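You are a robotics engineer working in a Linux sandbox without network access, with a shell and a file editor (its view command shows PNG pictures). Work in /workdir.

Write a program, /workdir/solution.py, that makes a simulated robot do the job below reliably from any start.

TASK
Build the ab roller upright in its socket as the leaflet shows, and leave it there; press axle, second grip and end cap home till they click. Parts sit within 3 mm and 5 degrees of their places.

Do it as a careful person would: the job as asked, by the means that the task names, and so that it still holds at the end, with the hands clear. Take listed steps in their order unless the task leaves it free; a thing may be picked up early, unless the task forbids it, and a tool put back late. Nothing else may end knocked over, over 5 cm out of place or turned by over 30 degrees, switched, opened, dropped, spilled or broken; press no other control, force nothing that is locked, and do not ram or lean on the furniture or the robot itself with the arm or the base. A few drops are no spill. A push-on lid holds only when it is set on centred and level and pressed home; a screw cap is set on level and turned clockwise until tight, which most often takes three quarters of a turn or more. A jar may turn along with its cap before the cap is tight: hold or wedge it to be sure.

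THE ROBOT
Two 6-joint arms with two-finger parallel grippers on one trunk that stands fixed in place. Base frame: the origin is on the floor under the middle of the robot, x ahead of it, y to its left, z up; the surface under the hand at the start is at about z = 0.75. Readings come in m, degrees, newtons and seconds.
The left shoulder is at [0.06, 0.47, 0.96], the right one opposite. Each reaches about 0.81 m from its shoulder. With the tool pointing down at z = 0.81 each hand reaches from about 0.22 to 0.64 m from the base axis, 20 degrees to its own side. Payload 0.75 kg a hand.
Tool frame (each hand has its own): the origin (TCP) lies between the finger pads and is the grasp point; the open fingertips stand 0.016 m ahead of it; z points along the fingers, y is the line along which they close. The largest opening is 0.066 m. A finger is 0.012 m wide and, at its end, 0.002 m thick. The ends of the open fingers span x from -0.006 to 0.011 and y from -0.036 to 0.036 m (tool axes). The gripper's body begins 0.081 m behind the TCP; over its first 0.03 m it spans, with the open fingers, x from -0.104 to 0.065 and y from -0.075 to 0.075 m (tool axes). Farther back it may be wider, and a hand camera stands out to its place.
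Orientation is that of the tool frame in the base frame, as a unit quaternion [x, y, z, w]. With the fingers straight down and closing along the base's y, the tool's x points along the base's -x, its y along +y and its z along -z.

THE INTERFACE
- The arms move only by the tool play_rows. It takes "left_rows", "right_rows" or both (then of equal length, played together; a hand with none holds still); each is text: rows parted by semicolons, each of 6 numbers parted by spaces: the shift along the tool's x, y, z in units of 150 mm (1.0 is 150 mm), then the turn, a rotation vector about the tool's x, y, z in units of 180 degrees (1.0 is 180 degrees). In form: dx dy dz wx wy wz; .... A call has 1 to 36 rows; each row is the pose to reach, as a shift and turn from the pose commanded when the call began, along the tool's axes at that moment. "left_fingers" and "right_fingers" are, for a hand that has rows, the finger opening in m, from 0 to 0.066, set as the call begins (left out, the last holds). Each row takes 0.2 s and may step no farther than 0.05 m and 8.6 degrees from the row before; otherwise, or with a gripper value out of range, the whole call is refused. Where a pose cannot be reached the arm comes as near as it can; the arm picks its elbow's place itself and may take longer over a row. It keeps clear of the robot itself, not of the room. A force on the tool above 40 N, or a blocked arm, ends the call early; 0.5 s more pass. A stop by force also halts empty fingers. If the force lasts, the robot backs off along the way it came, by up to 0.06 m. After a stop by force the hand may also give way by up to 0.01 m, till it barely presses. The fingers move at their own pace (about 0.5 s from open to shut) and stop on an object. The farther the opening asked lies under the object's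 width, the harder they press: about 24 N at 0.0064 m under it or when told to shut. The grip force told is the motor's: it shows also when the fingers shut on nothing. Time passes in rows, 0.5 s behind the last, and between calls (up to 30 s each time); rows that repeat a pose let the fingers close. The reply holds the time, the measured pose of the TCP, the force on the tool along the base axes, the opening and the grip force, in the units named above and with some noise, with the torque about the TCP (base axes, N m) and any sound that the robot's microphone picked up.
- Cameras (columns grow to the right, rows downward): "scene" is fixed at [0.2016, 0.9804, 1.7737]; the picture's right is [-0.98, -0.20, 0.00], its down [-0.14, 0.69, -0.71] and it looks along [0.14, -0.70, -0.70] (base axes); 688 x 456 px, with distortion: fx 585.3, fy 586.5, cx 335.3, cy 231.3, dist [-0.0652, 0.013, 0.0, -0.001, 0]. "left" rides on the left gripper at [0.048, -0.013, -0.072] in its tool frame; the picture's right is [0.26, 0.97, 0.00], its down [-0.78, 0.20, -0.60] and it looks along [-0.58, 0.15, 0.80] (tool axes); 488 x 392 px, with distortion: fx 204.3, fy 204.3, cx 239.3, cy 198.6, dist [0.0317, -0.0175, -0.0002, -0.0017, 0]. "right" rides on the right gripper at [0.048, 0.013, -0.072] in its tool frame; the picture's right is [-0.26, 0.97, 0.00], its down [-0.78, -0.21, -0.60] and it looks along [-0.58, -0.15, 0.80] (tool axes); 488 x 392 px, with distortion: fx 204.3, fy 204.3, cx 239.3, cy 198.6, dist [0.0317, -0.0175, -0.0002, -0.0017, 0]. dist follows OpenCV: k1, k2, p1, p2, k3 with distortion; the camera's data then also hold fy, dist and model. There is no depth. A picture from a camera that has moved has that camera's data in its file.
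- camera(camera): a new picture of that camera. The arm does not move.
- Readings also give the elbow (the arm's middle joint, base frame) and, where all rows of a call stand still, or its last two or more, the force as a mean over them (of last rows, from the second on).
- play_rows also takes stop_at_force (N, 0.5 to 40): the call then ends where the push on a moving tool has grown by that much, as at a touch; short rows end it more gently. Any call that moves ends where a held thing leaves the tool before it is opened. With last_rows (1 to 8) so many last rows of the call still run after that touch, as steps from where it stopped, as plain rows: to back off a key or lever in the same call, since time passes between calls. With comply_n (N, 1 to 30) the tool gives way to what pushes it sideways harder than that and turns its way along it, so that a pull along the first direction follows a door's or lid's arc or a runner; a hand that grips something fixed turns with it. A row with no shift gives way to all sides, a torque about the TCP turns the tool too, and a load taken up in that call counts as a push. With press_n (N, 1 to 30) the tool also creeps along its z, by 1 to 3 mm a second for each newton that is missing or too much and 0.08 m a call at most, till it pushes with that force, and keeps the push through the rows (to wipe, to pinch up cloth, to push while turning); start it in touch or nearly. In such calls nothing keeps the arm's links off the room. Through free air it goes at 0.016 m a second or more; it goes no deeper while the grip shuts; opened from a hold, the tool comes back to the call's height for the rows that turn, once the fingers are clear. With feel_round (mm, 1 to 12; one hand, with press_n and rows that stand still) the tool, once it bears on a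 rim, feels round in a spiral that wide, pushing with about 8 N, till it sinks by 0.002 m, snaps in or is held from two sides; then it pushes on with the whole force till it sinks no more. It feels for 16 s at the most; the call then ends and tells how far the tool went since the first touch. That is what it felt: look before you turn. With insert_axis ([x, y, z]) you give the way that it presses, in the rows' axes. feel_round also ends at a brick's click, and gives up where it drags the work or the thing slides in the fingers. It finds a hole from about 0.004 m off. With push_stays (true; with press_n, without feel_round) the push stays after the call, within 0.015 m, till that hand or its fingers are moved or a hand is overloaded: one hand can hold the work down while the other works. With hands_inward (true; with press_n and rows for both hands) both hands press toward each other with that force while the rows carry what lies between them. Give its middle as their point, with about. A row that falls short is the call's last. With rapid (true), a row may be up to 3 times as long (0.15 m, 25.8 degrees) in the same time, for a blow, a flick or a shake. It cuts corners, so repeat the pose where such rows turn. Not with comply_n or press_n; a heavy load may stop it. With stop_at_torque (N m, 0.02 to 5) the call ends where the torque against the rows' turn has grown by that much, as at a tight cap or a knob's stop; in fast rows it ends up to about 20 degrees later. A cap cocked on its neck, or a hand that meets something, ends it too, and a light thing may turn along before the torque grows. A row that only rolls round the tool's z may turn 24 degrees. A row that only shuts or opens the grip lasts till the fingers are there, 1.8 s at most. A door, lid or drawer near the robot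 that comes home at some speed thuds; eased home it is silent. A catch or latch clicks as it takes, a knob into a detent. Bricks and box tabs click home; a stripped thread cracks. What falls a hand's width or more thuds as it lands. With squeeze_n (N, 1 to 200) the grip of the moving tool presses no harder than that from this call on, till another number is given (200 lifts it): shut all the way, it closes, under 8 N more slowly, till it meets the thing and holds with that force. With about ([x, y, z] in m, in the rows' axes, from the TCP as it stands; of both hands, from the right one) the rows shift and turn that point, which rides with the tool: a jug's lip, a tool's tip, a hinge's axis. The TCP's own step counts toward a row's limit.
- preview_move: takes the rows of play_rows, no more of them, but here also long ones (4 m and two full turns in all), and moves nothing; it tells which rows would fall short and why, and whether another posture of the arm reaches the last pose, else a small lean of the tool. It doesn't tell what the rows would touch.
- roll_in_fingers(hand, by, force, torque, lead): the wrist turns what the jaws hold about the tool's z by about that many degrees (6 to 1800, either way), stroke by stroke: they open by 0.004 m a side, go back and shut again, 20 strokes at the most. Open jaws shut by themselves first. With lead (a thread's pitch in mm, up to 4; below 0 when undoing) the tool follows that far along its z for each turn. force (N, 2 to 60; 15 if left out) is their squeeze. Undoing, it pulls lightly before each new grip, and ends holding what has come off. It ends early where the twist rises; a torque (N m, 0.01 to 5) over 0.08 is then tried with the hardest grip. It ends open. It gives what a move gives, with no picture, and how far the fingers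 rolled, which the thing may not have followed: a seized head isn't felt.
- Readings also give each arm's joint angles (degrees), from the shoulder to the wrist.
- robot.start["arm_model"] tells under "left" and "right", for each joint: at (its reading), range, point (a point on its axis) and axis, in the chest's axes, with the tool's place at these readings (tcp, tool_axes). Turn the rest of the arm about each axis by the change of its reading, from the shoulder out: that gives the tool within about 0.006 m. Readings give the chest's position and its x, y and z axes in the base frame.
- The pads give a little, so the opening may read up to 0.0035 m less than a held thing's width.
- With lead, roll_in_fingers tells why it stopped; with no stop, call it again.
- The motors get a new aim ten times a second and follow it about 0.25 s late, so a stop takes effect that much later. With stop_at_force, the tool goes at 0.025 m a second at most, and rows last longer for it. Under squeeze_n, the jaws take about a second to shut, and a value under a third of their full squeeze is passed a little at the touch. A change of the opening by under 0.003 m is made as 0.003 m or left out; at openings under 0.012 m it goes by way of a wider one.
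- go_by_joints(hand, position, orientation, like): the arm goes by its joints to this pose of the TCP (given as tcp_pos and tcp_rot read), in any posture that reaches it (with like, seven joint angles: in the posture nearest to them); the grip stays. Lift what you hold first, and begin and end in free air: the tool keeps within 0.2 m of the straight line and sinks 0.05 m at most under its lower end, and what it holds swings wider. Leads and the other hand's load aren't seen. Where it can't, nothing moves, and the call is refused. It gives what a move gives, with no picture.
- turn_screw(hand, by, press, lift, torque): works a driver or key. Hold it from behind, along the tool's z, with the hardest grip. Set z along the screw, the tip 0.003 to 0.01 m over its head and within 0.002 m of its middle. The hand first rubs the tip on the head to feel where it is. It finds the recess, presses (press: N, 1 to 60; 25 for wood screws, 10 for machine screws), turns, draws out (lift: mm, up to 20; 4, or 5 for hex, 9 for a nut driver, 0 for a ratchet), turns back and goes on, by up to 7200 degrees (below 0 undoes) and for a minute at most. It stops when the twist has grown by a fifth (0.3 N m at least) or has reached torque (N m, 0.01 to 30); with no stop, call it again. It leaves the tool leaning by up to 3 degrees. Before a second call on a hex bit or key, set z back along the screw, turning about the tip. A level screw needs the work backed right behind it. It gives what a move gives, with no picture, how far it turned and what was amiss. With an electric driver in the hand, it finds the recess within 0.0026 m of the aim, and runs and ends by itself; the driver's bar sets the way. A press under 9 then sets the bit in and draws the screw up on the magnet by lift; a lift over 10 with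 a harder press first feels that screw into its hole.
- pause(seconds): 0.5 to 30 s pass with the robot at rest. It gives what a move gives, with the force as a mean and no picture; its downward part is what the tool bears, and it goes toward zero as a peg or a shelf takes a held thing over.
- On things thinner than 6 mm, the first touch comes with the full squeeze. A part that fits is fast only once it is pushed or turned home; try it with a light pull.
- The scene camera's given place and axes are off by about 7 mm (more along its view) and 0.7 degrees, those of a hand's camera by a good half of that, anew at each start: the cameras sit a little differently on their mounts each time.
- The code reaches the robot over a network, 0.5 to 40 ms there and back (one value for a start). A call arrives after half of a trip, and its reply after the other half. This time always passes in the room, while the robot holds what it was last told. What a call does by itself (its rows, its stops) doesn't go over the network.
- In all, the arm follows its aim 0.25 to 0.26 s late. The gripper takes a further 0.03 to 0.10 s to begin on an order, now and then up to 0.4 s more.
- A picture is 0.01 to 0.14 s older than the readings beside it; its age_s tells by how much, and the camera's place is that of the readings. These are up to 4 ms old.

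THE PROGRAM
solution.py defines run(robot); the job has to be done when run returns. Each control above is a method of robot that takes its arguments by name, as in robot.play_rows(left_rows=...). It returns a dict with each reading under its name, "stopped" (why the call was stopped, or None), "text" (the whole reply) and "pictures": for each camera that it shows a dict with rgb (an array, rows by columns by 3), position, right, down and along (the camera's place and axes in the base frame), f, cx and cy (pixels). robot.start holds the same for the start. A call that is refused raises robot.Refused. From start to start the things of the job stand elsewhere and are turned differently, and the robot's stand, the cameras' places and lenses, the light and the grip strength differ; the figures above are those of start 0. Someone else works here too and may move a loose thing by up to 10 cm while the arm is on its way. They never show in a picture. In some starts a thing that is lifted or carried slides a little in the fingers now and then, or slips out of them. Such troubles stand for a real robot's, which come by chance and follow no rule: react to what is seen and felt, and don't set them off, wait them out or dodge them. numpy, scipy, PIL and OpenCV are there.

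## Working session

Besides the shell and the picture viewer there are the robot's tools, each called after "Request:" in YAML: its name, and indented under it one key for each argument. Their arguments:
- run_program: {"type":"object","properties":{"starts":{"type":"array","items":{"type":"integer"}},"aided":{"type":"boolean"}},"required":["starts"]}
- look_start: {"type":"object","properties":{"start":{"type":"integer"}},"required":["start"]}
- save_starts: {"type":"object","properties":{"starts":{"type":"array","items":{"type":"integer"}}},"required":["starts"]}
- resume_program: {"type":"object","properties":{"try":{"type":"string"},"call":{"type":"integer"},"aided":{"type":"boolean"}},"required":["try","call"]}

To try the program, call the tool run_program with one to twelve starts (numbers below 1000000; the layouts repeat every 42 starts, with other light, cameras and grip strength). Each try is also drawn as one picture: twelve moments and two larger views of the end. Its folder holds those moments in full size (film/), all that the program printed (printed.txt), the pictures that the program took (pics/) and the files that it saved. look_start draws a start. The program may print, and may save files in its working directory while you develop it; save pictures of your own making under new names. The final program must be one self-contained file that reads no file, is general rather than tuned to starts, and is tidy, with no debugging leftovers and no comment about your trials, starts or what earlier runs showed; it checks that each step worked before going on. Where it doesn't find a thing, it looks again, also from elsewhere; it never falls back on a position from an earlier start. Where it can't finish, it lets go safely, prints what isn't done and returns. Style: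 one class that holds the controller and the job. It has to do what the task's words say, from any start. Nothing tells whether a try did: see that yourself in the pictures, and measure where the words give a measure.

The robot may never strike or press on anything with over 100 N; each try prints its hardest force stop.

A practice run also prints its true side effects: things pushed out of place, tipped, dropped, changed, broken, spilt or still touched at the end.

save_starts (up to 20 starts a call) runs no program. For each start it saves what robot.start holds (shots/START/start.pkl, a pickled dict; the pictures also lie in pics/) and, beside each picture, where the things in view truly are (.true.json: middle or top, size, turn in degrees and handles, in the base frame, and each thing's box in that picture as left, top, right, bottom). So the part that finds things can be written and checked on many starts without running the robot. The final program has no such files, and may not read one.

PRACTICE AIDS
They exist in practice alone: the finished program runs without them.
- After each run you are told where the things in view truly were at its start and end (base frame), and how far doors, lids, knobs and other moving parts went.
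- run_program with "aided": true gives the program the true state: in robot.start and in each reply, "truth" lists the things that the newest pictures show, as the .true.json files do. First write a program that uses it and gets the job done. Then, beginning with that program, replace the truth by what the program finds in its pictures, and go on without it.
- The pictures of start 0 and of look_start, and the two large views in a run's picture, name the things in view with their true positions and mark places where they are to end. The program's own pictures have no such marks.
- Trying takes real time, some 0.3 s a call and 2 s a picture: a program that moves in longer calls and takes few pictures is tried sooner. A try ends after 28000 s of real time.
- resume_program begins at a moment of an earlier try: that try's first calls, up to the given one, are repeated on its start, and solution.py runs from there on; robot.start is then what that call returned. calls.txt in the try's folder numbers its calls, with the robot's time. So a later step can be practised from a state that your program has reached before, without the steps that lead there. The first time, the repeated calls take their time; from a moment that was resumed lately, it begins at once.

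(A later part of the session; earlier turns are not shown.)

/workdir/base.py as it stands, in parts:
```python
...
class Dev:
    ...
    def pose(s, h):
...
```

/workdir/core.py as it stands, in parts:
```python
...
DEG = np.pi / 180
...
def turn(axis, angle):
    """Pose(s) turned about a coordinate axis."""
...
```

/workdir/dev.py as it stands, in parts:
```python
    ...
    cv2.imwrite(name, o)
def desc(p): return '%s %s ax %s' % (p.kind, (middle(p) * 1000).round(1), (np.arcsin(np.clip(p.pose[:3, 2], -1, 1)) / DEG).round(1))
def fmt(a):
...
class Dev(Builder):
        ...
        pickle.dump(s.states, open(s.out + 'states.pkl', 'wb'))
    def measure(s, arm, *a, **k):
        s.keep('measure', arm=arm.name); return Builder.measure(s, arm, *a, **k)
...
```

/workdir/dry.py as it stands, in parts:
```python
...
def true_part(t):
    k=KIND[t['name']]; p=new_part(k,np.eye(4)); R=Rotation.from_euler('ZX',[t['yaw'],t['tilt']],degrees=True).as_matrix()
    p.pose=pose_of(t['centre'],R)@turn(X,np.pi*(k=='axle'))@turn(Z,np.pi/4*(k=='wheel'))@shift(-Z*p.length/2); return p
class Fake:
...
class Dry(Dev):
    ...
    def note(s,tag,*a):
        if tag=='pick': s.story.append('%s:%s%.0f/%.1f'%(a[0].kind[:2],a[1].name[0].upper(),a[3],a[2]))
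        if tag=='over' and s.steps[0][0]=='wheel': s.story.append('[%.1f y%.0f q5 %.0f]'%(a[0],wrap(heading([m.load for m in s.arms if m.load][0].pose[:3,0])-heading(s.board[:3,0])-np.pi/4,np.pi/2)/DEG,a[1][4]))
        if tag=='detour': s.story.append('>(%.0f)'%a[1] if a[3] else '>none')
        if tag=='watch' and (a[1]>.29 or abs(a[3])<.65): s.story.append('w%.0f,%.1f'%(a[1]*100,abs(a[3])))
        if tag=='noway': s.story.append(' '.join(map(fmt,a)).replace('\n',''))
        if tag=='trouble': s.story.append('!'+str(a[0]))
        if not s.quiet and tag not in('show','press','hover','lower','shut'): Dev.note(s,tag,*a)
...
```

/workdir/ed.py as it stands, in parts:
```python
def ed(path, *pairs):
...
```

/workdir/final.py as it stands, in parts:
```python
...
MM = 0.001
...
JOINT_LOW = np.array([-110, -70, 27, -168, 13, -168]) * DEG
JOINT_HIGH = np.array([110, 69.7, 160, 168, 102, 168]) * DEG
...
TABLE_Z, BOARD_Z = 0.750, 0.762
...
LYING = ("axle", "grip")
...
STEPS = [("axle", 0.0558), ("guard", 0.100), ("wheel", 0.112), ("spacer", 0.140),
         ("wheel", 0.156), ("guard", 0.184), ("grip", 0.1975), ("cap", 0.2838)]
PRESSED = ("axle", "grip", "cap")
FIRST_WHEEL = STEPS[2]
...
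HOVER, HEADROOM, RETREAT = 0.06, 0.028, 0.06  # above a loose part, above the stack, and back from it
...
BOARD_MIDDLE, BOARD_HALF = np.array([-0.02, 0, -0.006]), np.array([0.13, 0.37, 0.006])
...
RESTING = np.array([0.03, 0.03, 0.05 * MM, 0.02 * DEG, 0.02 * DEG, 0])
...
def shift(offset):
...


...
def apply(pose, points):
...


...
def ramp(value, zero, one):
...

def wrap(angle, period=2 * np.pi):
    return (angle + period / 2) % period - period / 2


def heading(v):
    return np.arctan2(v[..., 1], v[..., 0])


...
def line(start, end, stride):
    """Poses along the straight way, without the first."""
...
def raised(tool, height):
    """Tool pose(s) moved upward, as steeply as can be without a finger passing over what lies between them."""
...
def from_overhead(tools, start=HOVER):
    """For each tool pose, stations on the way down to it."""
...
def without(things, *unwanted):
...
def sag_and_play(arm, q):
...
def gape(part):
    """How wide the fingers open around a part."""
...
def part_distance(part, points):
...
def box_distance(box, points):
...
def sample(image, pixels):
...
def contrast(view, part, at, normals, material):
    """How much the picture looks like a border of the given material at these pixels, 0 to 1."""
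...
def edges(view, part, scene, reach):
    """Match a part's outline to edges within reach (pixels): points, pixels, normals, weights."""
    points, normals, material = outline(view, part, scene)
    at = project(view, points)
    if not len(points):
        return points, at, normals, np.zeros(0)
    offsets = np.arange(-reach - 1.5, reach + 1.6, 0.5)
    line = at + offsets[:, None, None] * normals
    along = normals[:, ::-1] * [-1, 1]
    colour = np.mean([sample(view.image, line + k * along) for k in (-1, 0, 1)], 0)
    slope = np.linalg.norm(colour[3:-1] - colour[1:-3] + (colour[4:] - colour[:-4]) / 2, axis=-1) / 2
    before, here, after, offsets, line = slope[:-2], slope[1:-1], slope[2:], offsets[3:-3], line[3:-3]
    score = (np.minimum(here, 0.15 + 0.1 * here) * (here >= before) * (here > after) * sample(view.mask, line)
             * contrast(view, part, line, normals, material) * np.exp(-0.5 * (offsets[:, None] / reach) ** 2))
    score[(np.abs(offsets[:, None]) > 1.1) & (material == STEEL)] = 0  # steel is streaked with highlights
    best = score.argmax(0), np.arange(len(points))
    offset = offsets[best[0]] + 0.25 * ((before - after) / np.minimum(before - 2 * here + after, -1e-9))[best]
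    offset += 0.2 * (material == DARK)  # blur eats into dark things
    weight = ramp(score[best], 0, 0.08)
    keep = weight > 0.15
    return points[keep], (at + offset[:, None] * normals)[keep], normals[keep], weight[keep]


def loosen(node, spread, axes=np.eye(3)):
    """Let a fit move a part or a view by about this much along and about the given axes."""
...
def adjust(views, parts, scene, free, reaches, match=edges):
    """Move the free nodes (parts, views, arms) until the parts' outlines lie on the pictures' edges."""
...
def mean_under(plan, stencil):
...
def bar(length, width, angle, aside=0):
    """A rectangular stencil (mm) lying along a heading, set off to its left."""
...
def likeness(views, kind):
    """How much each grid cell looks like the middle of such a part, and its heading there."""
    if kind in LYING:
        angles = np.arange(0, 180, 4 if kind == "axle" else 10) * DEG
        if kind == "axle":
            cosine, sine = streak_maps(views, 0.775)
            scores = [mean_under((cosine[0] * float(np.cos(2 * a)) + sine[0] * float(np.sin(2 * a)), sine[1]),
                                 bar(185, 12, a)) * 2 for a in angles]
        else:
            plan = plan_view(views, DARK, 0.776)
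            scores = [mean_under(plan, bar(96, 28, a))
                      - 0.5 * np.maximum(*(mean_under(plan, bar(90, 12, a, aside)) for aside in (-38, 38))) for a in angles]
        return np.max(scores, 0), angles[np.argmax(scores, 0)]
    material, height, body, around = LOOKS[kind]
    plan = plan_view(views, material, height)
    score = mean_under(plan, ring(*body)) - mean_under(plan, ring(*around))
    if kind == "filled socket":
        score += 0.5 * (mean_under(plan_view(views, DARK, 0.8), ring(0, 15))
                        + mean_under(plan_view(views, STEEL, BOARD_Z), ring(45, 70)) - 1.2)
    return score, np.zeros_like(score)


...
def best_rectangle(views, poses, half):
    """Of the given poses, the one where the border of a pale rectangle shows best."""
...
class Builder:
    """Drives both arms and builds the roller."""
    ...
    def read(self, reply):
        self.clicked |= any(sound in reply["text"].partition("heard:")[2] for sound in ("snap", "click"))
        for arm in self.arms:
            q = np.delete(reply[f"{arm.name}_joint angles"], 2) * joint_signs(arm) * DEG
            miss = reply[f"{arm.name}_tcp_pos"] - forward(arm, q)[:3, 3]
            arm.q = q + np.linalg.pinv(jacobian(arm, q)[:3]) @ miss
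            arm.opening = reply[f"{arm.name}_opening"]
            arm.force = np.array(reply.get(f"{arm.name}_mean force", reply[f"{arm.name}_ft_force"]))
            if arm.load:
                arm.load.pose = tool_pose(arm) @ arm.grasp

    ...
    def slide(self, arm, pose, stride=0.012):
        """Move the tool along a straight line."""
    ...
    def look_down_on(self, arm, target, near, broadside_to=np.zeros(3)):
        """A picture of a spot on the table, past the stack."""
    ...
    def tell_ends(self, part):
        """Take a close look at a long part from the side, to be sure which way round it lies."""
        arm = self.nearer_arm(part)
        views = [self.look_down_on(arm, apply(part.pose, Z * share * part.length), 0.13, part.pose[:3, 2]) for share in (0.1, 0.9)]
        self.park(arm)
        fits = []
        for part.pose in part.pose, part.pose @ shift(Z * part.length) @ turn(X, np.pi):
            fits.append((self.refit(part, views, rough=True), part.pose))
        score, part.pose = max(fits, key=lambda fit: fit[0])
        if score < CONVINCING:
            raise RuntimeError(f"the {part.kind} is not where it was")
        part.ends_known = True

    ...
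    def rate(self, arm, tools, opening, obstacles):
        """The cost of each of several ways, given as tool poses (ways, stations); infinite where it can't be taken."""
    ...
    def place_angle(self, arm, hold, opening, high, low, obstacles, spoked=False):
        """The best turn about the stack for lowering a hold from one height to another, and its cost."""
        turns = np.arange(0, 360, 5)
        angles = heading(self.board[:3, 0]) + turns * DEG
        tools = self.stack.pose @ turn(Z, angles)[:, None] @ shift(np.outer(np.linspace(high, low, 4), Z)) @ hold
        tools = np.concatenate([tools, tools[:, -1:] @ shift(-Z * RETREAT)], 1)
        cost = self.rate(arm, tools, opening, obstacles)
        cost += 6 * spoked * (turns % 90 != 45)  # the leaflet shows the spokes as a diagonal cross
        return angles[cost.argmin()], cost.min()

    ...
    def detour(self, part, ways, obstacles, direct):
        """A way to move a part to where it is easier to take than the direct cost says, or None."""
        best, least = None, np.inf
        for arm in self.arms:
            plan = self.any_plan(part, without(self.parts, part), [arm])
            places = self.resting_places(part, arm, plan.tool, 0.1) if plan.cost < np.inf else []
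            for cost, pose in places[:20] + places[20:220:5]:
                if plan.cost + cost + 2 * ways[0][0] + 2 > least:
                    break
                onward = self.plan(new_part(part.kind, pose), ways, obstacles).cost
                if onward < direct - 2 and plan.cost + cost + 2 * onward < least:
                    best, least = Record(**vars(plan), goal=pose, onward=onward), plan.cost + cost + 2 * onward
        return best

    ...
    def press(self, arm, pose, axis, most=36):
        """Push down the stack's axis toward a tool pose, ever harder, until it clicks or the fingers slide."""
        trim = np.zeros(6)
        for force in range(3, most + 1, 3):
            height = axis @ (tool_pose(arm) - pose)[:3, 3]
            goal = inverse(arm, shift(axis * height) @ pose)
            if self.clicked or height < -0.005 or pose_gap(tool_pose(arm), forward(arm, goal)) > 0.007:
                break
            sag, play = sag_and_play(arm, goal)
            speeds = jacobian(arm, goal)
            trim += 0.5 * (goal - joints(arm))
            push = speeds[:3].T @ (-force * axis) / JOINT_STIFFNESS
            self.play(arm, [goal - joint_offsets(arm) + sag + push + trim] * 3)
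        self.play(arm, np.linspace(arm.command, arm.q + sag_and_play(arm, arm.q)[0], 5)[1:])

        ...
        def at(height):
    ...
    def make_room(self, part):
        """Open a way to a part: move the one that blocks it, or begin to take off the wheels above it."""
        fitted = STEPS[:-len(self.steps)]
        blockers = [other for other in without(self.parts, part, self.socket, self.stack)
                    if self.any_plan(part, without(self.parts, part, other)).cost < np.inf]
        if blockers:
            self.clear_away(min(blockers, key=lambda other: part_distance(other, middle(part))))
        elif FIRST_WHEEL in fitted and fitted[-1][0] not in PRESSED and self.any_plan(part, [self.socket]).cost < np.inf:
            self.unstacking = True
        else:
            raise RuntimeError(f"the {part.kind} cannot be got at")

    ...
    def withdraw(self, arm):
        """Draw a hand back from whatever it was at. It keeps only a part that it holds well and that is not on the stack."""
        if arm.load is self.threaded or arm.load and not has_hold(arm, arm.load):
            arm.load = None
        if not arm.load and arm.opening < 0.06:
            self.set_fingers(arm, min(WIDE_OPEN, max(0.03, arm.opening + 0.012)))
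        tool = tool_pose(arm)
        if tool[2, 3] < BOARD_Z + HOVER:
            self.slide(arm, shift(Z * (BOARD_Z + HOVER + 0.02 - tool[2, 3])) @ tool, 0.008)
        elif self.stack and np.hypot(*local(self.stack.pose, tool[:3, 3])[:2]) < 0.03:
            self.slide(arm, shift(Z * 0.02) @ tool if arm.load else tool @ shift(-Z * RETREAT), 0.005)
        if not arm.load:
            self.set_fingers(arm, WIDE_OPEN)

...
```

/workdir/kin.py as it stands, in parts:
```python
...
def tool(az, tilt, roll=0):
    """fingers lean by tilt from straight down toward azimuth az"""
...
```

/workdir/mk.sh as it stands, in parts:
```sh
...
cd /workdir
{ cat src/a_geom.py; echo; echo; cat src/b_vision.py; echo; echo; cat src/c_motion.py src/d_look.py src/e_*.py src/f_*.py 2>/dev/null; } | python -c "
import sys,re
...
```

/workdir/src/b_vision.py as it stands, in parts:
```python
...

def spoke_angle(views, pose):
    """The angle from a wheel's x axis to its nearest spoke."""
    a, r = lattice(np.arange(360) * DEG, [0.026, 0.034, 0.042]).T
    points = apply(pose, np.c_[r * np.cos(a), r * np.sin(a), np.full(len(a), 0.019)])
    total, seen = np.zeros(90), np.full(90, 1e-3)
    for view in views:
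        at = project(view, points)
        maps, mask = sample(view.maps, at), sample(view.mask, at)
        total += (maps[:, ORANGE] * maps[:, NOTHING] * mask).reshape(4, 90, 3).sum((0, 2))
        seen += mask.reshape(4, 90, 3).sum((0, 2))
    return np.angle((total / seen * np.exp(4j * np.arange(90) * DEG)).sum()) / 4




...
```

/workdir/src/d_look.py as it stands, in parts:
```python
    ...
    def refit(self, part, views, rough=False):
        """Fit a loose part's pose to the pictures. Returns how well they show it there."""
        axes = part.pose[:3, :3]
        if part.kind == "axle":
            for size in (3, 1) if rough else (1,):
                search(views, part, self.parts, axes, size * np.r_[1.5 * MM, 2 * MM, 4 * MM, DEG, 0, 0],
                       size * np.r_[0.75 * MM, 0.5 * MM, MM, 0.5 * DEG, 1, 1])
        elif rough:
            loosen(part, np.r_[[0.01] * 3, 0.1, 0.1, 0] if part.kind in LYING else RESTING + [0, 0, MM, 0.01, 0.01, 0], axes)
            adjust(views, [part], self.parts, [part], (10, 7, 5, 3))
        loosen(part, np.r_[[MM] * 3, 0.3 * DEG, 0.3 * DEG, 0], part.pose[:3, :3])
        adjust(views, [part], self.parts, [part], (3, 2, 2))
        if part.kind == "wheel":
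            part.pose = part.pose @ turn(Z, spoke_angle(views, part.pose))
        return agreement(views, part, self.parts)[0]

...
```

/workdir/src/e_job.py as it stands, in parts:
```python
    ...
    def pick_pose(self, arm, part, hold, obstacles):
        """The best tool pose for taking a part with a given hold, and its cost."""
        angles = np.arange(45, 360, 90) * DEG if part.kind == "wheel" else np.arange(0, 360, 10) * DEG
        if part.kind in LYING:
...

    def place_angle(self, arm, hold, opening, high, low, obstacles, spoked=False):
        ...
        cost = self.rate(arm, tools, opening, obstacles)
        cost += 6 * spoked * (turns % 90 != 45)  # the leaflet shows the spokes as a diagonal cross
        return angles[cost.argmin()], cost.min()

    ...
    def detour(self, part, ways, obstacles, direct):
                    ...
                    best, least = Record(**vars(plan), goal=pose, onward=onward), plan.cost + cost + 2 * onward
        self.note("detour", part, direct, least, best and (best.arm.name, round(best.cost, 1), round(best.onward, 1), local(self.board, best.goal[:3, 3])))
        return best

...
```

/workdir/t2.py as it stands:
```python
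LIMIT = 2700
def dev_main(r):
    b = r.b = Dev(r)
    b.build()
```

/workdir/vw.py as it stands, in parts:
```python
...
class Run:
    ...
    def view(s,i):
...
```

```bash
cd /workdir && python - <<'E'
from ed import ed
ed('src/b_vision.py','''def spoke_angle(views, pose):
    """The angle from a wheel's x axis to its nearest spoke."""''','''def gap_angle(views, pose):
    """The angle from a wheel's x axis to the middle of the nearest gap between its spokes."""''',
'np.angle((total / seen','np.angle(-(total / seen')
ed('src/d_look.py','spoke_angle(','gap_angle(')
ed('src/e_job.py','angles = np.arange(45, 360, 90) * DEG if part.kind == "wheel" else np.arange(0, 360, 10) * DEG','angles = np.arange(0, 360, 90 if part.kind == "wheel" else 10) * DEG',
'(turns % 90 != 45)','(turns % 90 > 0)')
ed('dry.py',"@turn(Z,np.pi/4*(k=='wheel'))","","-np.pi/4,np.pi/2",",np.pi/2")
ed('yw.py',"/DEG+45","/DEG")
E
grep -ln "spoke_angle\|pi/4" *.py; ./mk.sh dev.py t2.py
(timeout 560 python dry.py 0 1 2 4 9 11 12 13 18 > /tmp/d1.txt 2>&1 &) ; timeout 560 python dry.py 17 21 24 25 27 29 31 35 37 > /tmp/d2.txt 2>&1; sleep 30; cat /tmp/d1.txt /tmp/d2.txt | sed -E 's/ ax:[^ ]*//g'
```

```text
core.py
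final.py
solution.py
1665 final.py
0 ok 748s cpu20 gu:L35/0.7 >(9) sp:L35/0.6 wh:R40/0.6 [0.3 y0 q5 64] sp:L35/1.2 wh:L50/2.5 [0.6 y0 q5 68] gu:R35/0.6 gr:R80/4.6 ca:R35/0.8
1 ok 879s cpu26 w30,0.7 gu:L35/0.6 >(6) ca:R30/0.2 >(inf) gr:L60/3.8 >(10) sp:L35/0.9 wh:L40/0.6 [0.3 y0 q5 71] sp:L35/0.9 >none wh:R45/7.9 [6.8 y-35 q5 56] gu:R45/2.7 gr:L70/0.5 ca:L30/0.2
2 ok 881s cpu26 gu:L35/0.7 >(5) gr:R80/2.9 >(inf) sp:L35/1.5 wh:L40/0.6 [0.3 y0 q5 59] sp:L30/0.4 >(8) wh:R40/0.3 wh:L40/0.6 [0.3 y0 q5 59] gu:L35/0.4 gr:R80/1.0 ca:L30/0.4
4 ok 936s cpu36 w30,0.7 gu:R35/0.6 >(inf) gu:L35/0.1 >none >(9) sp:L35/0.6 >none >(8) wh:L40/0.3 >(8) wh:R40/1.0 wh:R40/0.9 [0.3 y-0 q5 61] sp:R35/0.7 wh:R40/0.7 [0.3 y-0 q5 61] gu:R35/0.3 gr:R90/2.1 ca:R30/0.4
9 ok 770s cpu23 gu:L35/0.6 >(6) sp:L30/0.3 wh:L40/0.7 [0.3 y0 q5 61] sp:L30/0.4 wh:R45/2.0 [0.9 y-0 q5 70] gu:R35/0.7 gr:R70/0.3 ca:L30/0.5
11 ok 834s cpu27 gu:R35/0.5 >(inf) gr:R120/2.5 >none >(6) sp:R30/0.2 >none >none wh:L45/7.5 [6.4 y40 q5 53] sp:R30/0.4 wh:R40/0.7 [0.3 y-0 q5 68] gu:L40/1.5 gr:L70/0.6 ca:R30/0.3
12 ok 909s cpu28 w30,0.9 gu:R35/0.7 >(6) gr:L110/3.7 >(8) wh:L40/0.3 >(inf) gu:R40/1.9 wh:R40/0.6 [0.4 y0 q5 75] w30,1.0 sp:R35/3.0 wh:R35/1.3 [0.3 y-0 q5 61] gu:R35/0.4 gr:L70/0.5 ca:R30/0.4
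13 ok 729s cpu16 w30,0.7 gu:R35/0.6 wh:L50/3.6 [1.6 y-0 q5 66] sp:R30/0.4 wh:R40/0.7 [0.3 y-0 q5 63] gu:L40/1.7 gr:R90/2.1 ca:R30/0.3
18 ok 815s cpu24 w29,0.8 gu:R35/1.5 >(7) wh:L40/0.3 >(9) sp:R30/0.7 wh:R40/0.5 [0.3 y0 q5 63] sp:R30/0.4 wh:R40/0.6 [0.3 y0 q5 63] gu:R35/0.4 gr:R70/2.7 ca:R30/0.4
17 ok 765s cpu23 gu:R35/0.4 >(6) sp:L30/0.2 wh:L40/0.6 [0.3 y0 q5 61] sp:L30/0.4 wh:R45/1.9 [0.8 y0 q5 74] gu:L40/0.8 gr:R70/1.6 ca:L40/1.1
21 ok 742s cpu21 gu:L35/0.4 >none wh:R50/2.9 [1.0 y-0 q5 71] sp:L40/2.3 wh:L40/0.6 [0.2 y-0 q5 66] gu:R40/0.8 w16,0.6 >(7) gr:R80/6.6 gr:R70/0.5 ca:L40/1.0
24 ok 759s cpu22 w29,0.8 gu:L35/0.6 wh:L40/0.8 [0.3 y-0 q5 56] sp:L49/4.4 >none wh:R40/7.0 [6.7 y-45 q5 62] gu:L35/0.4 gr:R60/3.9 ca:L30/0.1
25 ok 804s cpu23 gu:L35/0.6 >(6) gr:L70/1.7 wh:L40/0.7 [0.3 y-0 q5 57] sp:L40/2.0 >none wh:R45/7.3 [6.3 y45 q5 52] gu:L35/0.4 gr:L70/1.1 ca:L30/0.2
27 ok 803s cpu31 gu:L35/0.7 >(inf) sp:R30/1.9 wh:L40/0.9 [0.4 y-0 q5 82] sp:L30/0.2 wh:R45/2.3 [1.2 y-0 q5 72] gu:L40/0.9 gr:R70/3.3 ca:L30/1.2
29 ok 831s cpu24 gu:L45/2.8 >(8) wh:L40/0.3 >(5) sp:L30/0.1 wh:R40/1.1 [0.3 y0 q5 63] sp:R30/0.4 wh:R40/0.6 [0.3 y0 q5 63] gu:R35/0.5 gr:R60/0.7 ca:R30/0.4
31 ok 811s cpu25 gu:R40/0.9 >(7) gr:L50/1.4 >(6) sp:L30/0.5 wh:L40/0.6 [0.3 y0 q5 61] sp:L30/0.4 wh:R50/3.1 [1.2 y-0 q5 70] gu:L40/0.8 gr:L70/0.7 ca:L30/0.7
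35 ok 754s cpu19 gu:R35/0.5 >(7) wh:L40/0.3 wh:R50/3.4 [0.4 y-0 q5 69] sp:R35/0.8 wh:R40/0.6 [0.3 y-0 q5 68] gu:L40/4.3 gr:L60/1.3 ca:R30/0.3
37 ok 753s cpu21 w30,0.7 gu:R35/0.6 wh:L45/2.3 [1.2 y-0 q5 69] sp:R30/0.3 wh:R40/0.6 [0.3 y-0 q5 69] gu:R35/0.2 gr:R50/1.0 ca:R30/0.3
```

```bash
cd /workdir && sed -i 's/cost += 6 \* spoked/cost += 2 * spoked/' src/e_job.py && ./mk.sh dev.py t2.py && awk 'length>120 {print FILENAME": "FNR": "length}' final.py | wc -l; awk 'length>120 {print FNR": "$0}' final.py; python -m pyflakes final.py 2>&1 | head; python - <<'E'
import ast,re,collections
s=open('/workdir/final.py').read(); t=ast.parse(s)
names=collections.Counter(re.findall(r'[A-Za-z_]\w*',s))
for n in ast.walk(t):
    if isinstance(n,ast.FunctionDef) and names[n.name]<2: print('unused def',n.name)
loads={n.id for n in ast.walk(t) if isinstance(n,ast.Name) and isinstance(n.ctx,ast.Load)}
print('unused names',{n.id for n in ast.walk(t) if isinstance(n,ast.Name) and isinstance(n.ctx,ast.Store)}-loads)
al={n.attr for n in ast.walk(t) if isinstance(n,ast.Attribute) and isinstance(n.ctx,ast.Load)}
print('unused attrs',({n.attr for n in ast.walk(t) if isinstance(n,ast.Attribute) and isinstance(n.ctx,ast.Store)}|{k.arg for n in ast.walk(t) if isinstance(n,ast.Call) and getattr(n.func,'id','')=='Record' for k in n.keywords})-al)
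for f in ast.walk(t):
    if isinstance(f,ast.FunctionDef):
        L={n.id for n in ast.walk(f) if isinstance(n,ast.Name) and isinstance(n.ctx,ast.Load)}
        u=({n.id for n in ast.walk(f) if isinstance(n,ast.Name) and isinstance(n.ctx,ast.Store)}|{a.arg for a in f.args.args})-L-{'_'}
        if u: print(f.name,u)
E
```

```text
1665 final.py
14
772:                       - 0.5 * np.maximum(*(mean_under(plan, bar(90, 12, a, aside)) for aside in (-38, 38))) for a in angles]
819:         score = score + (np.maximum(sample(pale * view.mask, inner) - sample(pale, outer), 0) * sample(ground, outer)).sum(1)
866:             hand=arm.name, position=pose[:3, 3].tolist(), orientation=Rotation.from_matrix(pose[:3, :3]).as_quat().tolist(),
942:         gaps += [box_distance(box, centres) for box in self.boxes] + [part_distance(part, centres) for part in obstacles]
970:             vias = np.clip(start + blend * (goal - start) + self.random.normal(0, spread, (200, 6)), JOINT_LOW, JOINT_HIGH)
1069:         self.board = best_rectangle(views, shift(self.socket.pose[:3, 3]) @ turn(Z, np.arange(-30, 30, 0.25) * DEG) @ top,
1109:             loosen(part, np.r_[[0.01] * 3, 0.1, 0.1, 0] if part.kind in LYING else RESTING + [0, 0, MM, 0.01, 0.01, 0], axes)
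1132:         views = [self.look_down_on(arm, apply(part.pose, Z * share * part.length), 0.13, part.pose[:3, 2]) for share in (0.1, 0.9)]
1250:         tools = tools @ shift(np.outer(0.005 * lean, Y))  # the lower finger keeps close to the part, and so off the table
1301:         cost = np.repeat((2 * ramp(room, 0.06, 0.012) + 10 * np.abs(away - 0.19) + ramp(inset, 0.07, 0.02))[keep], len(angles))
1304:         cost += self.rate(arm, from_overhead(poses @ np.linalg.inv(part.pose) @ tool), gape(part), without(self.parts, part))
1485:         """Press on a part's top with the flat of the closed fingers, or on a ring's with a fingertip each side of the axle."""
1563:         elif FIRST_WHEEL in fitted and fitted[-1][0] not in PRESSED and self.any_plan(part, [self.socket]).cost < np.inf:
1597:         """Draw a hand back from whatever it was at. It keeps only a part that it holds well and that is not on the stack."""
python3.13: No module named pyflakes
unused def wrap
unused def run
unused def __init__
unused names {'_'}
unused attrs {None, 'onward', 'force'}
press {'play'}
```

```bash
cd /workdir && python - <<'E'
from ed import ed
ed('src/a_geom.py',('def wrap(','def heading('),'')
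ed('dev.py','def desc(p):','''def wrap(angle, period=2 * np.pi): return (angle + period / 2) % period - period / 2
def desc(p):''',
'    def measure(s, arm','''    def read(s, reply):
        Builder.read(s, reply)
        for arm in s.arms: arm.force = np.array(reply.get(f"{arm.name}_mean force", reply[f"{arm.name}_ft_force"]))
    def measure(s, arm''')
ed('src/b_vision.py','''            scores = [mean_under(plan, bar(96, 28, a))
                      - 0.5 * np.maximum(*(mean_under(plan, bar(90, 12, a, aside)) for aside in (-38, 38))) for a in angles]
''','''            scores = [mean_under(plan, bar(96, 28, a))
                      - 0.5 * np.maximum(*(mean_under(plan, bar(90, 12, a, aside)) for aside in (-38, 38)))
                      for a in angles]
''','''        score = score + (np.maximum(sample(pale * view.mask, inner) - sample(pale, outer), 0) * sample(ground, outer)).sum(1)
''','''        paler = np.maximum(sample(pale * view.mask, inner) - sample(pale, outer), 0)
        score = score + (paler * sample(ground, outer)).sum(1)
''',
'''    line = at + offsets[:, None, None] * normals''','''    probes = at + offsets[:, None, None] * normals''',
'sample(view.image, line + k * along)','sample(view.image, probes + k * along)',
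'before, here, after, offsets, line = slope[:-2], slope[1:-1], slope[2:], offsets[3:-3], line[3:-3]','before, here, after, offsets, probes = slope[:-2], slope[1:-1], slope[2:], offsets[3:-3], probes[3:-3]',
'sample(view.mask, line)','sample(view.mask, probes)','contrast(view, part, line,','contrast(view, part, probes,')
ed('src/c_motion.py','''            arm.force = np.array(reply.get(f"{arm.name}_mean force", reply[f"{arm.name}_ft_force"]))
''','',
'''            hand=arm.name, position=pose[:3, 3].tolist(), orientation=''','''            hand=arm.name, position=pose[:3, 3].tolist(),
            orientation=''',
'''        gaps += [box_distance(box, centres) for box in self.boxes] + [part_distance(part, centres) for part in obstacles]
''','''        gaps += [box_distance(box, centres) for box in self.boxes]
        gaps += [part_distance(part, centres) for part in obstacles]
''','''            vias = np.clip(start + blend * (goal - start) + self.random.normal(0, spread, (200, 6)), JOINT_LOW, JOINT_HIGH)
''','''            scatter = self.random.normal(0, spread, (200, 6))
            vias = np.clip(start + blend * (goal - start) + scatter, JOINT_LOW, JOINT_HIGH)
''')
ed('src/d_look.py','''        self.board = best_rectangle(views, shift(self.socket.pose[:3, 3]) @ turn(Z, np.arange(-30, 30, 0.25) * DEG) @ top,
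                                    BOARD_HALF) @ np.linalg.inv(top)
''','''        boards = shift(self.socket.pose[:3, 3]) @ turn(Z, np.arange(-30, 30, 0.25) * DEG)
        self.board = best_rectangle(views, boards @ top, BOARD_HALF) @ np.linalg.inv(top)
''','''            loosen(part, np.r_[[0.01] * 3, 0.1, 0.1, 0] if part.kind in LYING else RESTING + [0, 0, MM, 0.01, 0.01, 0], axes)
            adjust(views, [part], self.parts, [part], (10, 7, 5, 3))
''','''            spread = np.r_[[0.01] * 3, 0.1, 0.1, 0] if part.kind in LYING else RESTING + [0, 0, MM, 0.01, 0.01, 0]
            adjust(views, [part], self.parts, [loosen(part, spread, axes)], (10, 7, 5, 3))
''','''        views = [self.look_down_on(arm, apply(part.pose, Z * share * part.length), 0.13, part.pose[:3, 2]) for share in (0.1, 0.9)]
''','''        ends = apply(part.pose, np.outer([0.1, 0.9], Z * part.length))
        views = [self.look_down_on(arm, end, 0.13, part.pose[:3, 2]) for end in ends]
''','''        for part.pose in part.pose, part.pose @ shift(Z * part.length) @ turn(X, np.pi):
''','''        for pose in part.pose, part.pose @ shift(Z * part.length) @ turn(X, np.pi):
            part.pose = pose
''')
ed('src/e_job.py','  # the lower finger keeps close to the part, and so off the table','  # the lower finger hugs the part, to stay off the table',
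'''        cost = np.repeat((2 * ramp(room, 0.06, 0.012) + 10 * np.abs(away - 0.19) + ramp(inset, 0.07, 0.02))[keep], len(angles))
        drawn = self.random.permutation(len(poses))[:1200]
        poses, cost = poses[drawn], cost[drawn]
        cost += self.rate(arm, from_overhead(poses @ np.linalg.inv(part.pose) @ tool), gape(part), without(self.parts, part))
''','''        cost = 2 * ramp(room, 0.06, 0.012) + 10 * np.abs(away - 0.19) + ramp(inset, 0.07, 0.02)
        drawn = self.random.permutation(len(poses))[:1200]
        poses, cost = poses[drawn], np.repeat(cost[keep], len(angles))[drawn]
        tools = poses @ np.linalg.inv(part.pose) @ tool
        cost += self.rate(arm, from_overhead(tools), gape(part), without(self.parts, part))
''','goal=pose, onward=onward)','goal=pose)',' round(best.onward, 1),','',
'''"""Press on a part's top with the flat of the closed fingers, or on a ring's with a fingertip each side of the axle."""''','''"""Press on a part's top with the flat of the shut fingers; on a ring, with a tip each side of the axle."""''',
'''        fitted = STEPS[:-len(self.steps)]
''','''        fitted = STEPS[:-len(self.steps)]
        wheels_come_off = FIRST_WHEEL in fitted and fitted[-1][0] not in PRESSED
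''','elif FIRST_WHEEL in fitted and fitted[-1][0] not in PRESSED and','elif wheels_come_off and',
'''"""Draw a hand back from whatever it was at. It keeps only a part that it holds well and that is not on the stack."""''','''"""Draw a hand back from its work. It keeps only a part that it holds well and that is not on the stack."""''',
'''            sag, play = sag_and_play(arm, goal)
''','''            sag, _ = sag_and_play(arm, goal)
''',
'self.slide(arm, shift(Z * (BOARD_Z + HOVER + 0.02 - tool[2, 3])) @ tool, 0.008)','self.slide(arm, raised(tool, BOARD_Z + HOVER + 0.02 - tool[2, 3]), 0.008)')
E
./mk.sh dev.py t2.py && awk 'length>120 {print FNR": "$0}' final.py; (timeout 400 python dry.py 1 4 7 > /tmp/d1.txt 2>&1 &) ; timeout 400 python dry.py 8 11 12 | cut -c1-250; cat /tmp/d1.txt | cut -c1-250
```

```text
1669 final.py
8 ok 762s cpu23 ax:R70/0.5 gu:R35/0.4 >(8) gr:R100/1.6 wh:L40/0.7 [0.3 y-0 q5 72] sp:R49/4.6 wh:R40/0.7 [0.4 y-0 q5 71] gu:L40/0.7 gr:R70/0.4 ca:R40/1.2
11 ok 828s cpu25 ax:R70/0.4 gu:R35/0.5 >(inf) gr:R120/2.5 >(6) sp:R30/0.2 wh:L45/3.5 [2.4 y40 q5 53] sp:R30/0.4 wh:R40/0.7 [0.3 y-0 q5 68] gu:L40/1.5 gr:L70/0.6 ca:R30/0.3
12 ok 800s cpu21 ax:R80/0.5 w30,0.9 gu:R35/0.7 >(6) gr:L110/3.7 wh:R50/4.1 [0.4 y0 q5 72] sp:R35/3.0 wh:R35/1.3 [0.3 y0 q5 61] gu:L45/3.2 gr:L70/0.5 ca:R30/0.4
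1 ok 873s cpu26 ax:L70/0.4 w30,0.7 gu:L35/0.6 >(6) ca:R30/0.2 >(inf) gr:L60/3.8 >(10) sp:L35/0.9 wh:L40/0.6 [0.3 y0 q5 71] sp:L35/0.9 wh:R45/3.9 [2.8 y-35 q5 56] gu:R45/2.7 gr:L70/0.5 ca:L30/0.2
4 ok 802s cpu26 ax:R70/0.4 w30,0.7 gu:R35/0.6 >(inf) gu:L35/0.1 >(9) sp:L35/0.6 wh:L45/3.7 [2.6 y45 q5 54] sp:R40/1.3 wh:R40/0.7 [0.3 y0 q5 61] gu:R35/0.3 gr:R90/2.1 ca:R30/0.4
```

Request:
run_program:
  starts: [43,46,49,50,53,54,66,63]
  aided: true

```text
start 43: the program ran to its end; ended at 1285 s after 561 calls; force stops 0; side effects: none; picture: runs/026_start43/film.png
truly, at the start (base frame, m): hand guard middle [0.512, 0.165, 0.768], turned 92.0 degrees; roller wheel middle [0.512, 0.343, 0.776], turned -104.0 degrees; wheel spacer middle [0.414, 0.054, 0.77], turned -5.0 degrees; roller wheel middle [0.544, -0.248, 0.776], turned 173.0 degrees; hand guard middle [0.441, -0.03, 0.768], turned -89.0 degrees; roller axle middle [0.353, 0.079, 0.78], turned -179.0 degrees; bare roller grip middle [0.552, 0.044, 0.778], turned -133.0 degrees; grip end cap middle [0.491, -0.11, 0.769], turned 89.0 degrees; capped roller grip middle [0.464, 0.076, 0.812], turned -89.0 degrees; ab roller board middle [0.444, 0.075, 0.773], turned -89.0 degrees
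truly, at the end (base frame, m): hand guard middle [0.465, 0.075, 0.868], turned -173.0 degrees; roller wheel middle [0.465, 0.076, 0.888], turned 91.0 degrees; wheel spacer middle [0.465, 0.075, 0.91], turned -80.0 degrees; roller wheel middle [0.464, 0.075, 0.932], turned 140.0 degrees; hand guard middle [0.464, 0.075, 0.952], turned -128.0 degrees; bare roller grip middle [0.465, 0.075, 1.008], turned -61.0 degrees; grip end cap middle [0.465, 0.075, 1.053], turned 64.0 degrees

start 46: the program ran to its end; ended at 1251 s after 524 calls; force stops 0; side effects: none; picture: runs/026_start46/film.png
truly, at the start (base frame, m): hand guard middle [0.518, 0.031, 0.768], turned -24.0 degrees; roller wheel middle [0.494, 0.188, 0.776], turned -93.0 degrees; wheel spacer middle [0.446, -0.031, 0.77], turned 4.0 degrees; roller wheel middle [0.446, -0.443, 0.776], turned -44.0 degrees; hand guard middle [0.414, -0.208, 0.768], turned -104.0 degrees; roller axle middle [0.331, -0.065, 0.78], turned 171.0 degrees; bare roller grip middle [0.577, -0.208, 0.766], turned 143.0 degrees; grip end cap middle [0.3, -0.233, 0.769], turned -71.0 degrees; capped roller grip middle [0.439, -0.087, 0.812], turned -99.0 degrees; ab roller board middle [0.42, -0.084, 0.773], turned -99.0 degrees
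truly, at the end (base frame, m): hand guard middle [0.44, -0.087, 0.952], turned 33.0 degrees; roller wheel middle [0.44, -0.087, 0.888], turned -53.0 degrees; wheel spacer middle [0.44, -0.087, 0.91], turned 110.0 degrees; roller wheel middle [0.44, -0.087, 0.932], turned 80.0 degrees; hand guard middle [0.44, -0.087, 0.868], turned -168.0 degrees; bare roller grip middle [0.44, -0.087, 1.008], turned -109.0 degrees; grip end cap middle [0.44, -0.087, 1.053], turned -176.0 degrees

start 49: the program ran to its end; ended at 1268 s after 548 calls; force stops 0; side effects: none; picture: runs/026_start49/film.png
truly, at the start (base frame, m): hand guard middle [0.41, 0.176, 0.768], turned -88.0 degrees; roller wheel middle [0.373, 0.376, 0.776], turned 71.0 degrees; wheel spacer middle [0.304, 0.166, 0.77], turned 48.0 degrees; roller wheel middle [0.467, -0.257, 0.776], turned 171.0 degrees; hand guard middle [0.393, -0.006, 0.768], turned -76.0 degrees; roller axle middle [0.253, 0.07, 0.78], turned -178.0 degrees; bare roller grip middle [0.509, -0.127, 0.766], turned -15.0 degrees; grip end cap middle [0.353, -0.094, 0.769], turned -179.0 degrees; capped roller grip middle [0.364, 0.069, 0.812], turned -88.0 degrees; ab roller board middle [0.344, 0.068, 0.773], turned -88.0 degrees; ab roller leaflet middle [0.671, 0.006, 0.883], turned -88.0 degrees
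truly, at the end (base frame, m): hand guard middle [0.363, 0.07, 0.952], turned -1.0 degrees; roller wheel middle [0.363, 0.07, 0.888], turned -87.0 degrees; wheel spacer middle [0.363, 0.07, 0.91], turned 85.0 degrees; roller wheel middle [0.363, 0.069, 0.932], turned 0.0 degrees; hand guard middle [0.364, 0.069, 0.868], turned -103.0 degrees; bare roller grip middle [0.363, 0.069, 1.008], turned 97.0 degrees; grip end cap middle [0.363, 0.069, 1.053], turned 75.0 degrees

start 50: the program ran to its end; ended at 1144 s after 514 calls; force stops 0; side effects: none; picture: runs/026_start50/film.png
truly, at the start (base frame, m): hand guard middle [0.496, 0.118, 0.768], turned -92.0 degrees; roller wheel middle [0.423, 0.327, 0.776], turned 116.0 degrees; wheel spacer middle [0.379, -0.023, 0.77], turned -140.0 degrees; roller wheel middle [0.436, -0.325, 0.776], turned 26.0 degrees; hand guard middle [0.415, -0.09, 0.768], turned -92.0 degrees; roller axle middle [0.332, 0.023, 0.78], turned 178.0 degrees; bare roller grip middle [0.531, -0.113, 0.778], turned -170.0 degrees; grip end cap middle [0.37, -0.153, 0.769], turned 150.0 degrees; capped roller grip middle [0.443, 0.014, 0.812], turned -92.0 degrees; ab roller board middle [0.423, 0.015, 0.773], turned -92.0 degrees; ab roller leaflet middle [0.727, -0.107, 0.883], turned -106.0 degrees
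truly, at the end (base frame, m): hand guard middle [0.442, 0.014, 0.952], turned -23.0 degrees; roller wheel middle [0.443, 0.015, 0.888], turned 179.0 degrees; wheel spacer middle [0.443, 0.015, 0.91], turned -150.0 degrees; roller wheel middle [0.442, 0.014, 0.932], turned -1.0 degrees; hand guard middle [0.443, 0.014, 0.868], turned -138.0 degrees; bare roller grip middle [0.443, 0.014, 1.008], turned 87.0 degrees; grip end cap middle [0.443, 0.014, 1.053], turned 35.0 degrees

start 53: the program ran to its end; ended at 1171 s after 516 calls; force stops 0; side effects: none; picture: runs/026_start53/film.png
truly, at the start (base frame, m): hand guard middle [0.517, 0.034, 0.768], turned -94.0 degrees; roller wheel middle [0.489, 0.277, 0.776], turned -54.0 degrees; wheel spacer middle [0.42, -0.001, 0.77], turned -109.0 degrees; roller wheel middle [0.465, -0.421, 0.776], turned -129.0 degrees; hand guard middle [0.492, -0.156, 0.768], turned -116.0 degrees; roller axle middle [0.349, -0.053, 0.78], turned 176.0 degrees; bare roller grip middle [0.603, -0.047, 0.766], turned 178.0 degrees; grip end cap middle [0.339, -0.186, 0.769], turned 76.0 degrees; capped roller grip middle [0.459, -0.067, 0.812], turned -94.0 degrees; ab roller board middle [0.439, -0.065, 0.773], turned -94.0 degrees
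truly, at the end (base frame, m): hand guard middle [0.459, -0.066, 0.952], turned -69.0 degrees; roller wheel middle [0.458, -0.066, 0.888], turned -143.0 degrees; wheel spacer middle [0.458, -0.066, 0.91], turned 108.0 degrees; roller wheel middle [0.459, -0.066, 0.932], turned -4.0 degrees; bare roller grip middle [0.459, -0.066, 1.008], turned 4.0 degrees; grip end cap middle [0.459, -0.066, 1.053], turned 161.0 degrees

start 54: the program ran to its end; ended at 1206 s after 518 calls; force stops 0; side effects: none; picture: runs/026_start54/film.png
truly, at the start (base frame, m): hand guard middle [0.461, -0.041, 0.768], turned -101.0 degrees; roller wheel middle [0.452, 0.156, 0.776], turned -107.0 degrees; wheel spacer middle [0.374, -0.007, 0.77], turned -176.0 degrees; roller wheel middle [0.329, -0.488, 0.776], turned -51.0 degrees; hand guard middle [0.378, -0.213, 0.768], turned 62.0 degrees; roller axle middle [0.285, -0.109, 0.78], turned 169.0 degrees; bare roller grip middle [0.555, -0.02, 0.773], turned 119.0 degrees; grip end cap middle [0.315, -0.289, 0.769], turned -91.0 degrees; capped roller grip middle [0.393, -0.135, 0.812], turned -101.0 degrees; ab roller board middle [0.373, -0.131, 0.773], turned -101.0 degrees
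truly, at the end (base frame, m): hand guard middle [0.393, -0.135, 0.952], turned 14.0 degrees; roller wheel middle [0.392, -0.134, 0.888], turned 170.0 degrees; wheel spacer middle [0.393, -0.134, 0.91], turned -111.0 degrees; roller wheel middle [0.392, -0.135, 0.932], turned -101.0 degrees; hand guard middle [0.393, -0.135, 0.868], turned 55.0 degrees; bare roller grip middle [0.393, -0.135, 1.008], turned 37.0 degrees; grip end cap middle [0.393, -0.135, 1.053], turned -173.0 degrees

start 66: the program ran to its end; ended at 1362 s after 588 calls; force stops 0; side effects: none; picture: runs/026_start66/film.png
truly, at the start (base frame, m): hand guard middle [0.354, 0.207, 0.768], turned 3.0 degrees; roller wheel middle [0.355, 0.362, 0.776], turned 36.0 degrees; wheel spacer middle [0.339, 0.104, 0.77], turned 82.0 degrees; roller wheel middle [0.514, -0.207, 0.776], turned 65.0 degrees; hand guard middle [0.412, -0.021, 0.768], turned -77.0 degrees; roller axle middle [0.303, 0.066, 0.78], turned -167.0 degrees; bare roller grip middle [0.517, 0.044, 0.778], turned 19.0 degrees; grip end cap middle [0.356, -0.132, 0.769], turned 103.0 degrees; capped roller grip middle [0.412, 0.087, 0.812], turned -77.0 degrees; ab roller board middle [0.392, 0.082, 0.773], turned -77.0 degrees; ab roller leaflet middle [0.726, 0.08, 0.883], turned -83.0 degrees
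truly, at the end (base frame, m): hand guard middle [0.411, 0.086, 0.952], turned 76.0 degrees; roller wheel middle [0.411, 0.087, 0.888], turned -76.0 degrees; wheel spacer middle [0.412, 0.087, 0.91], turned 34.0 degrees; roller wheel middle [0.411, 0.086, 0.932], turned 148.0 degrees; hand guard middle [0.411, 0.086, 0.868], turned -159.0 degrees; bare roller grip middle [0.411, 0.086, 1.008], turned 152.0 degrees; grip end cap middle [0.411, 0.086, 1.053], turned 117.0 degrees

start 63: the program ran to its end; ended at 1125 s after 500 calls; force stops 0; side effects: none; picture: runs/026_start63/film.png
truly, at the start (base frame, m): hand guard middle [0.516, 0.102, 0.768], turned 4.0 degrees; roller wheel middle [0.444, 0.369, 0.776], turned -129.0 degrees; wheel spacer middle [0.412, 0.111, 0.77], turned -60.0 degrees; roller wheel middle [0.488, -0.247, 0.776], turned 101.0 degrees; hand guard middle [0.442, -0.093, 0.768], turned -118.0 degrees; roller axle middle [0.356, 0.02, 0.78], turned -172.0 degrees; bare roller grip middle [0.661, -0.058, 0.766], turned -140.0 degrees; grip end cap middle [0.359, -0.174, 0.769], turned 113.0 degrees; capped roller grip middle [0.466, 0.031, 0.812], turned -82.0 degrees; ab roller board middle [0.446, 0.028, 0.773], turned -82.0 degrees
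truly, at the end (base frame, m): hand guard middle [0.466, 0.032, 0.868], turned 31.0 degrees; roller wheel middle [0.466, 0.032, 0.932], turned -82.0 degrees; roller wheel middle [0.466, 0.031, 0.888], turned -132.0 degrees; hand guard middle [0.466, 0.031, 0.952], turned 161.0 degrees; bare roller grip middle [0.466, 0.031, 1.008], turned -68.0 degrees; grip end cap middle [0.466, 0.031, 1.053], turned 127.0 degrees
```

```bash
cd /workdir && python sm.py runs/026*; cp -r src old/src_run026
```

```text
026_start43 ends[0.8  0.49] #84 ax:L70/0.4 21N* =-0.7(0.68) #141 gu:L35/0.6 =0.3(0.75) >ca #207 ca:R30/0.2 ends[0.92 0.79] >gr #234 gr:L60/3.7 >sp #256 sp:L35/0.7 #279 wh:L40/0.6 =-0.0(0.92) #325 sp:L35/0.8 =0.8(0.72) #372 wh:R45/3.9 =0.6(0.87) #415 gu:R40/2.3 =-0.1(0.73) #455 gr:L70/0.5 18N* =-0.2(0.91) #506 ca:L30/0.2 21N* =0.0(0.86) |The roller is built and stands in its socket. |real 1329 cpu 108 mem 497
026_start46 ends[0.62 0.55] #83 ax:R70/0.4 21N* =1.2(0.69) #139 gu:R35/0.6 =0.1(0.79) ends[0.92 0.68] >gu #206 gu:L35/0.2 >sp #224 sp:L35/0.6 #240 wh:L45/3.7 =-0.4(0.89) #285 sp:R35/0.6 =0.4(0.71) #330 wh:R40/0.7 =0.1(0.86) #373 gu:R35/0.3 =-0.1(0.82) #418 gr:R70/0.4 21N* =-0.5(0.91) #469 ca:R30/0.4 12N* =-0.7(0.75) |The roller is built and stands in its socket. |real 1288 cpu 103 mem 469
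026_start49 ends[0.62 0.44] #82 ax:R70/0.4 slid#102[-5, -1, 3, 0, 0, 0] low#119[0.68, 0.52, 0.0, 0.45] 24N =3.6(0.73) PUSH 24N* =-0.1(0.70) #162 gu:R35/0.4 =-0.0(0.76) ends[0.58 0.48] #230 wh:L40/0.7 
   !!#241 the left arm stopped short: stopped in row 12 (left hand): the held thing left the tool; the commanded pose is now the m
   ends[0.88 0.73] #270 wh:L40/0.7 =0.1(0.83) #310 sp:L35/1.2 =0.1(0.72) #355 wh:R40/0.6 =-0.0(0.85) #397 gu:L40/0.9 =-0.2(0.85) #441 gr:R70/0.5 21N* =-0.0(0.84) #495 ca:R40/1.1 18N* =-0.4(0.51) |The roller is built and stands in its socket. |real 1317 cpu 109 mem 457
026_start50 ends[0.75 0.55] #86 ax:R70/0.5 15N* =1.4(0.69) #135 gu:R35/0.4 =0.3(0.79) ends[0.9  0.75] >gr #203 gr:R100/1.6 #221 wh:L40/0.6 =0.4(0.92) #277 sp:L49/4.6 =0.0(0.76) #324 wh:R40/0.9 =0.4(0.90) #367 gu:L40/0.7 =-0.1(0.86) #411 gr:R70/0.4 18N* =0.0(0.95) #470 ca:R40/1.2 18N* =-0.5(0.77) |The roller is built and stands in its socket. |real 1210 cpu 103 mem 456
026_start53 ends[0.77 0.68] #79 ax:R70/0.4 slid#109[4, 0, -3, 0, -1, 0] 21N* =5.6(0.80) #128 gu:R35/0.5 =0.5(0.79) ends[0.97 0.76] >gr #192 gr:R120/2.4 >sp #215 sp:R30/0.2 #237 wh:L45/3.6 =-0.2(0.87) #286 sp:R30/0.4 =0.2(0.67) #330 wh:R40/0.7 =0.1(0.79) #372 gu:L40/1.7 =-0.1(0.74) #412 gr:L70/0.6 24N* =0.2(0.96) #465 ca:R30/0.3 18N* =0.3(0.87) |The roller is built and stands in its socket. |real 1221 cpu 105 mem 491
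026_start54 ends[0.79 0.53] #83 ax:R80/0.5 slid#102[2, 0, -4, 0, 0, 0] 18N* =2.0(0.82) #136 gu:R35/0.7 =0.1(0.76) ends[0.97 0.83] >gu #201 gu:L35/0.2 #220 wh:R50/3.0 =0.8(0.93) #272 sp:R30/0.4 =0.1(0.62) #316 wh:R40/1.4 =-0.2(0.89) #359 gu:R35/0.3 =-0.2(0.73) #399 gr:L80/5.1 slid#416[0, 1, 4, 0, 2, -2] 21N* =-0.1(0.82) #444 ca:R30/0.4 
   !!#448 the cap is not where it was
   #475 ca:R30/0.8 12N* =-0.3(0.85) |The roller is built and stands in its socket. |real 1248 cpu 105 mem 463
026_start63 ends[0.87 0.5 ] #86 ax:R70/0.5 18N* =0.5(0.70) #135 gu:L35/0.4 =0.3(0.78) ends[0.95 0.8 ] >gr-none #201 wh:R40/2.6 =0.1(0.91) #252 sp:L45/2.4 =0.2(0.76) #295 wh:L40/0.6 =-0.2(0.88) #338 gu:R40/0.9 =-0.1(0.80) >gr #382 gr:R90/8.3 #401 gr:R70/1.0 21N* =-0.2(0.91) #450 ca:L40/1.0 18N* =0.3(0.90) |The roller is built and stands in its socket. |real 1195 cpu 100 mem 455
026_start66 ends[0.7  0.51] #84 ax:L70/0.4 slid#117[2, 0, 4, 0, -2, 0] 12N* =0.6(0.76) #133 gu:L35/0.6 =0.3(0.77) ends[0.98 0.78] #210 wh:L40/0.8 =0.3(0.87) #253 sp:L49/4.5 
   !!#253 the left arm has no free way
   #277 sp:L49/4.4 
   !!#288 the left arm has no free way
   #327 sp:L30/0.4 =-0.0(0.71) #369 wh:R40/2.9 =0.3(0.88) #421 gu:L35/0.4 =-0.1(0.84) ends[0.95 0.83] #469 gr:R60/3.5 24N* =-1.0(0.89) #528 ca:L30/0.1 18N* =-0.0(0.87) |The roller is built and stands in its socket. |real 1360 cpu 126 mem 457
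```

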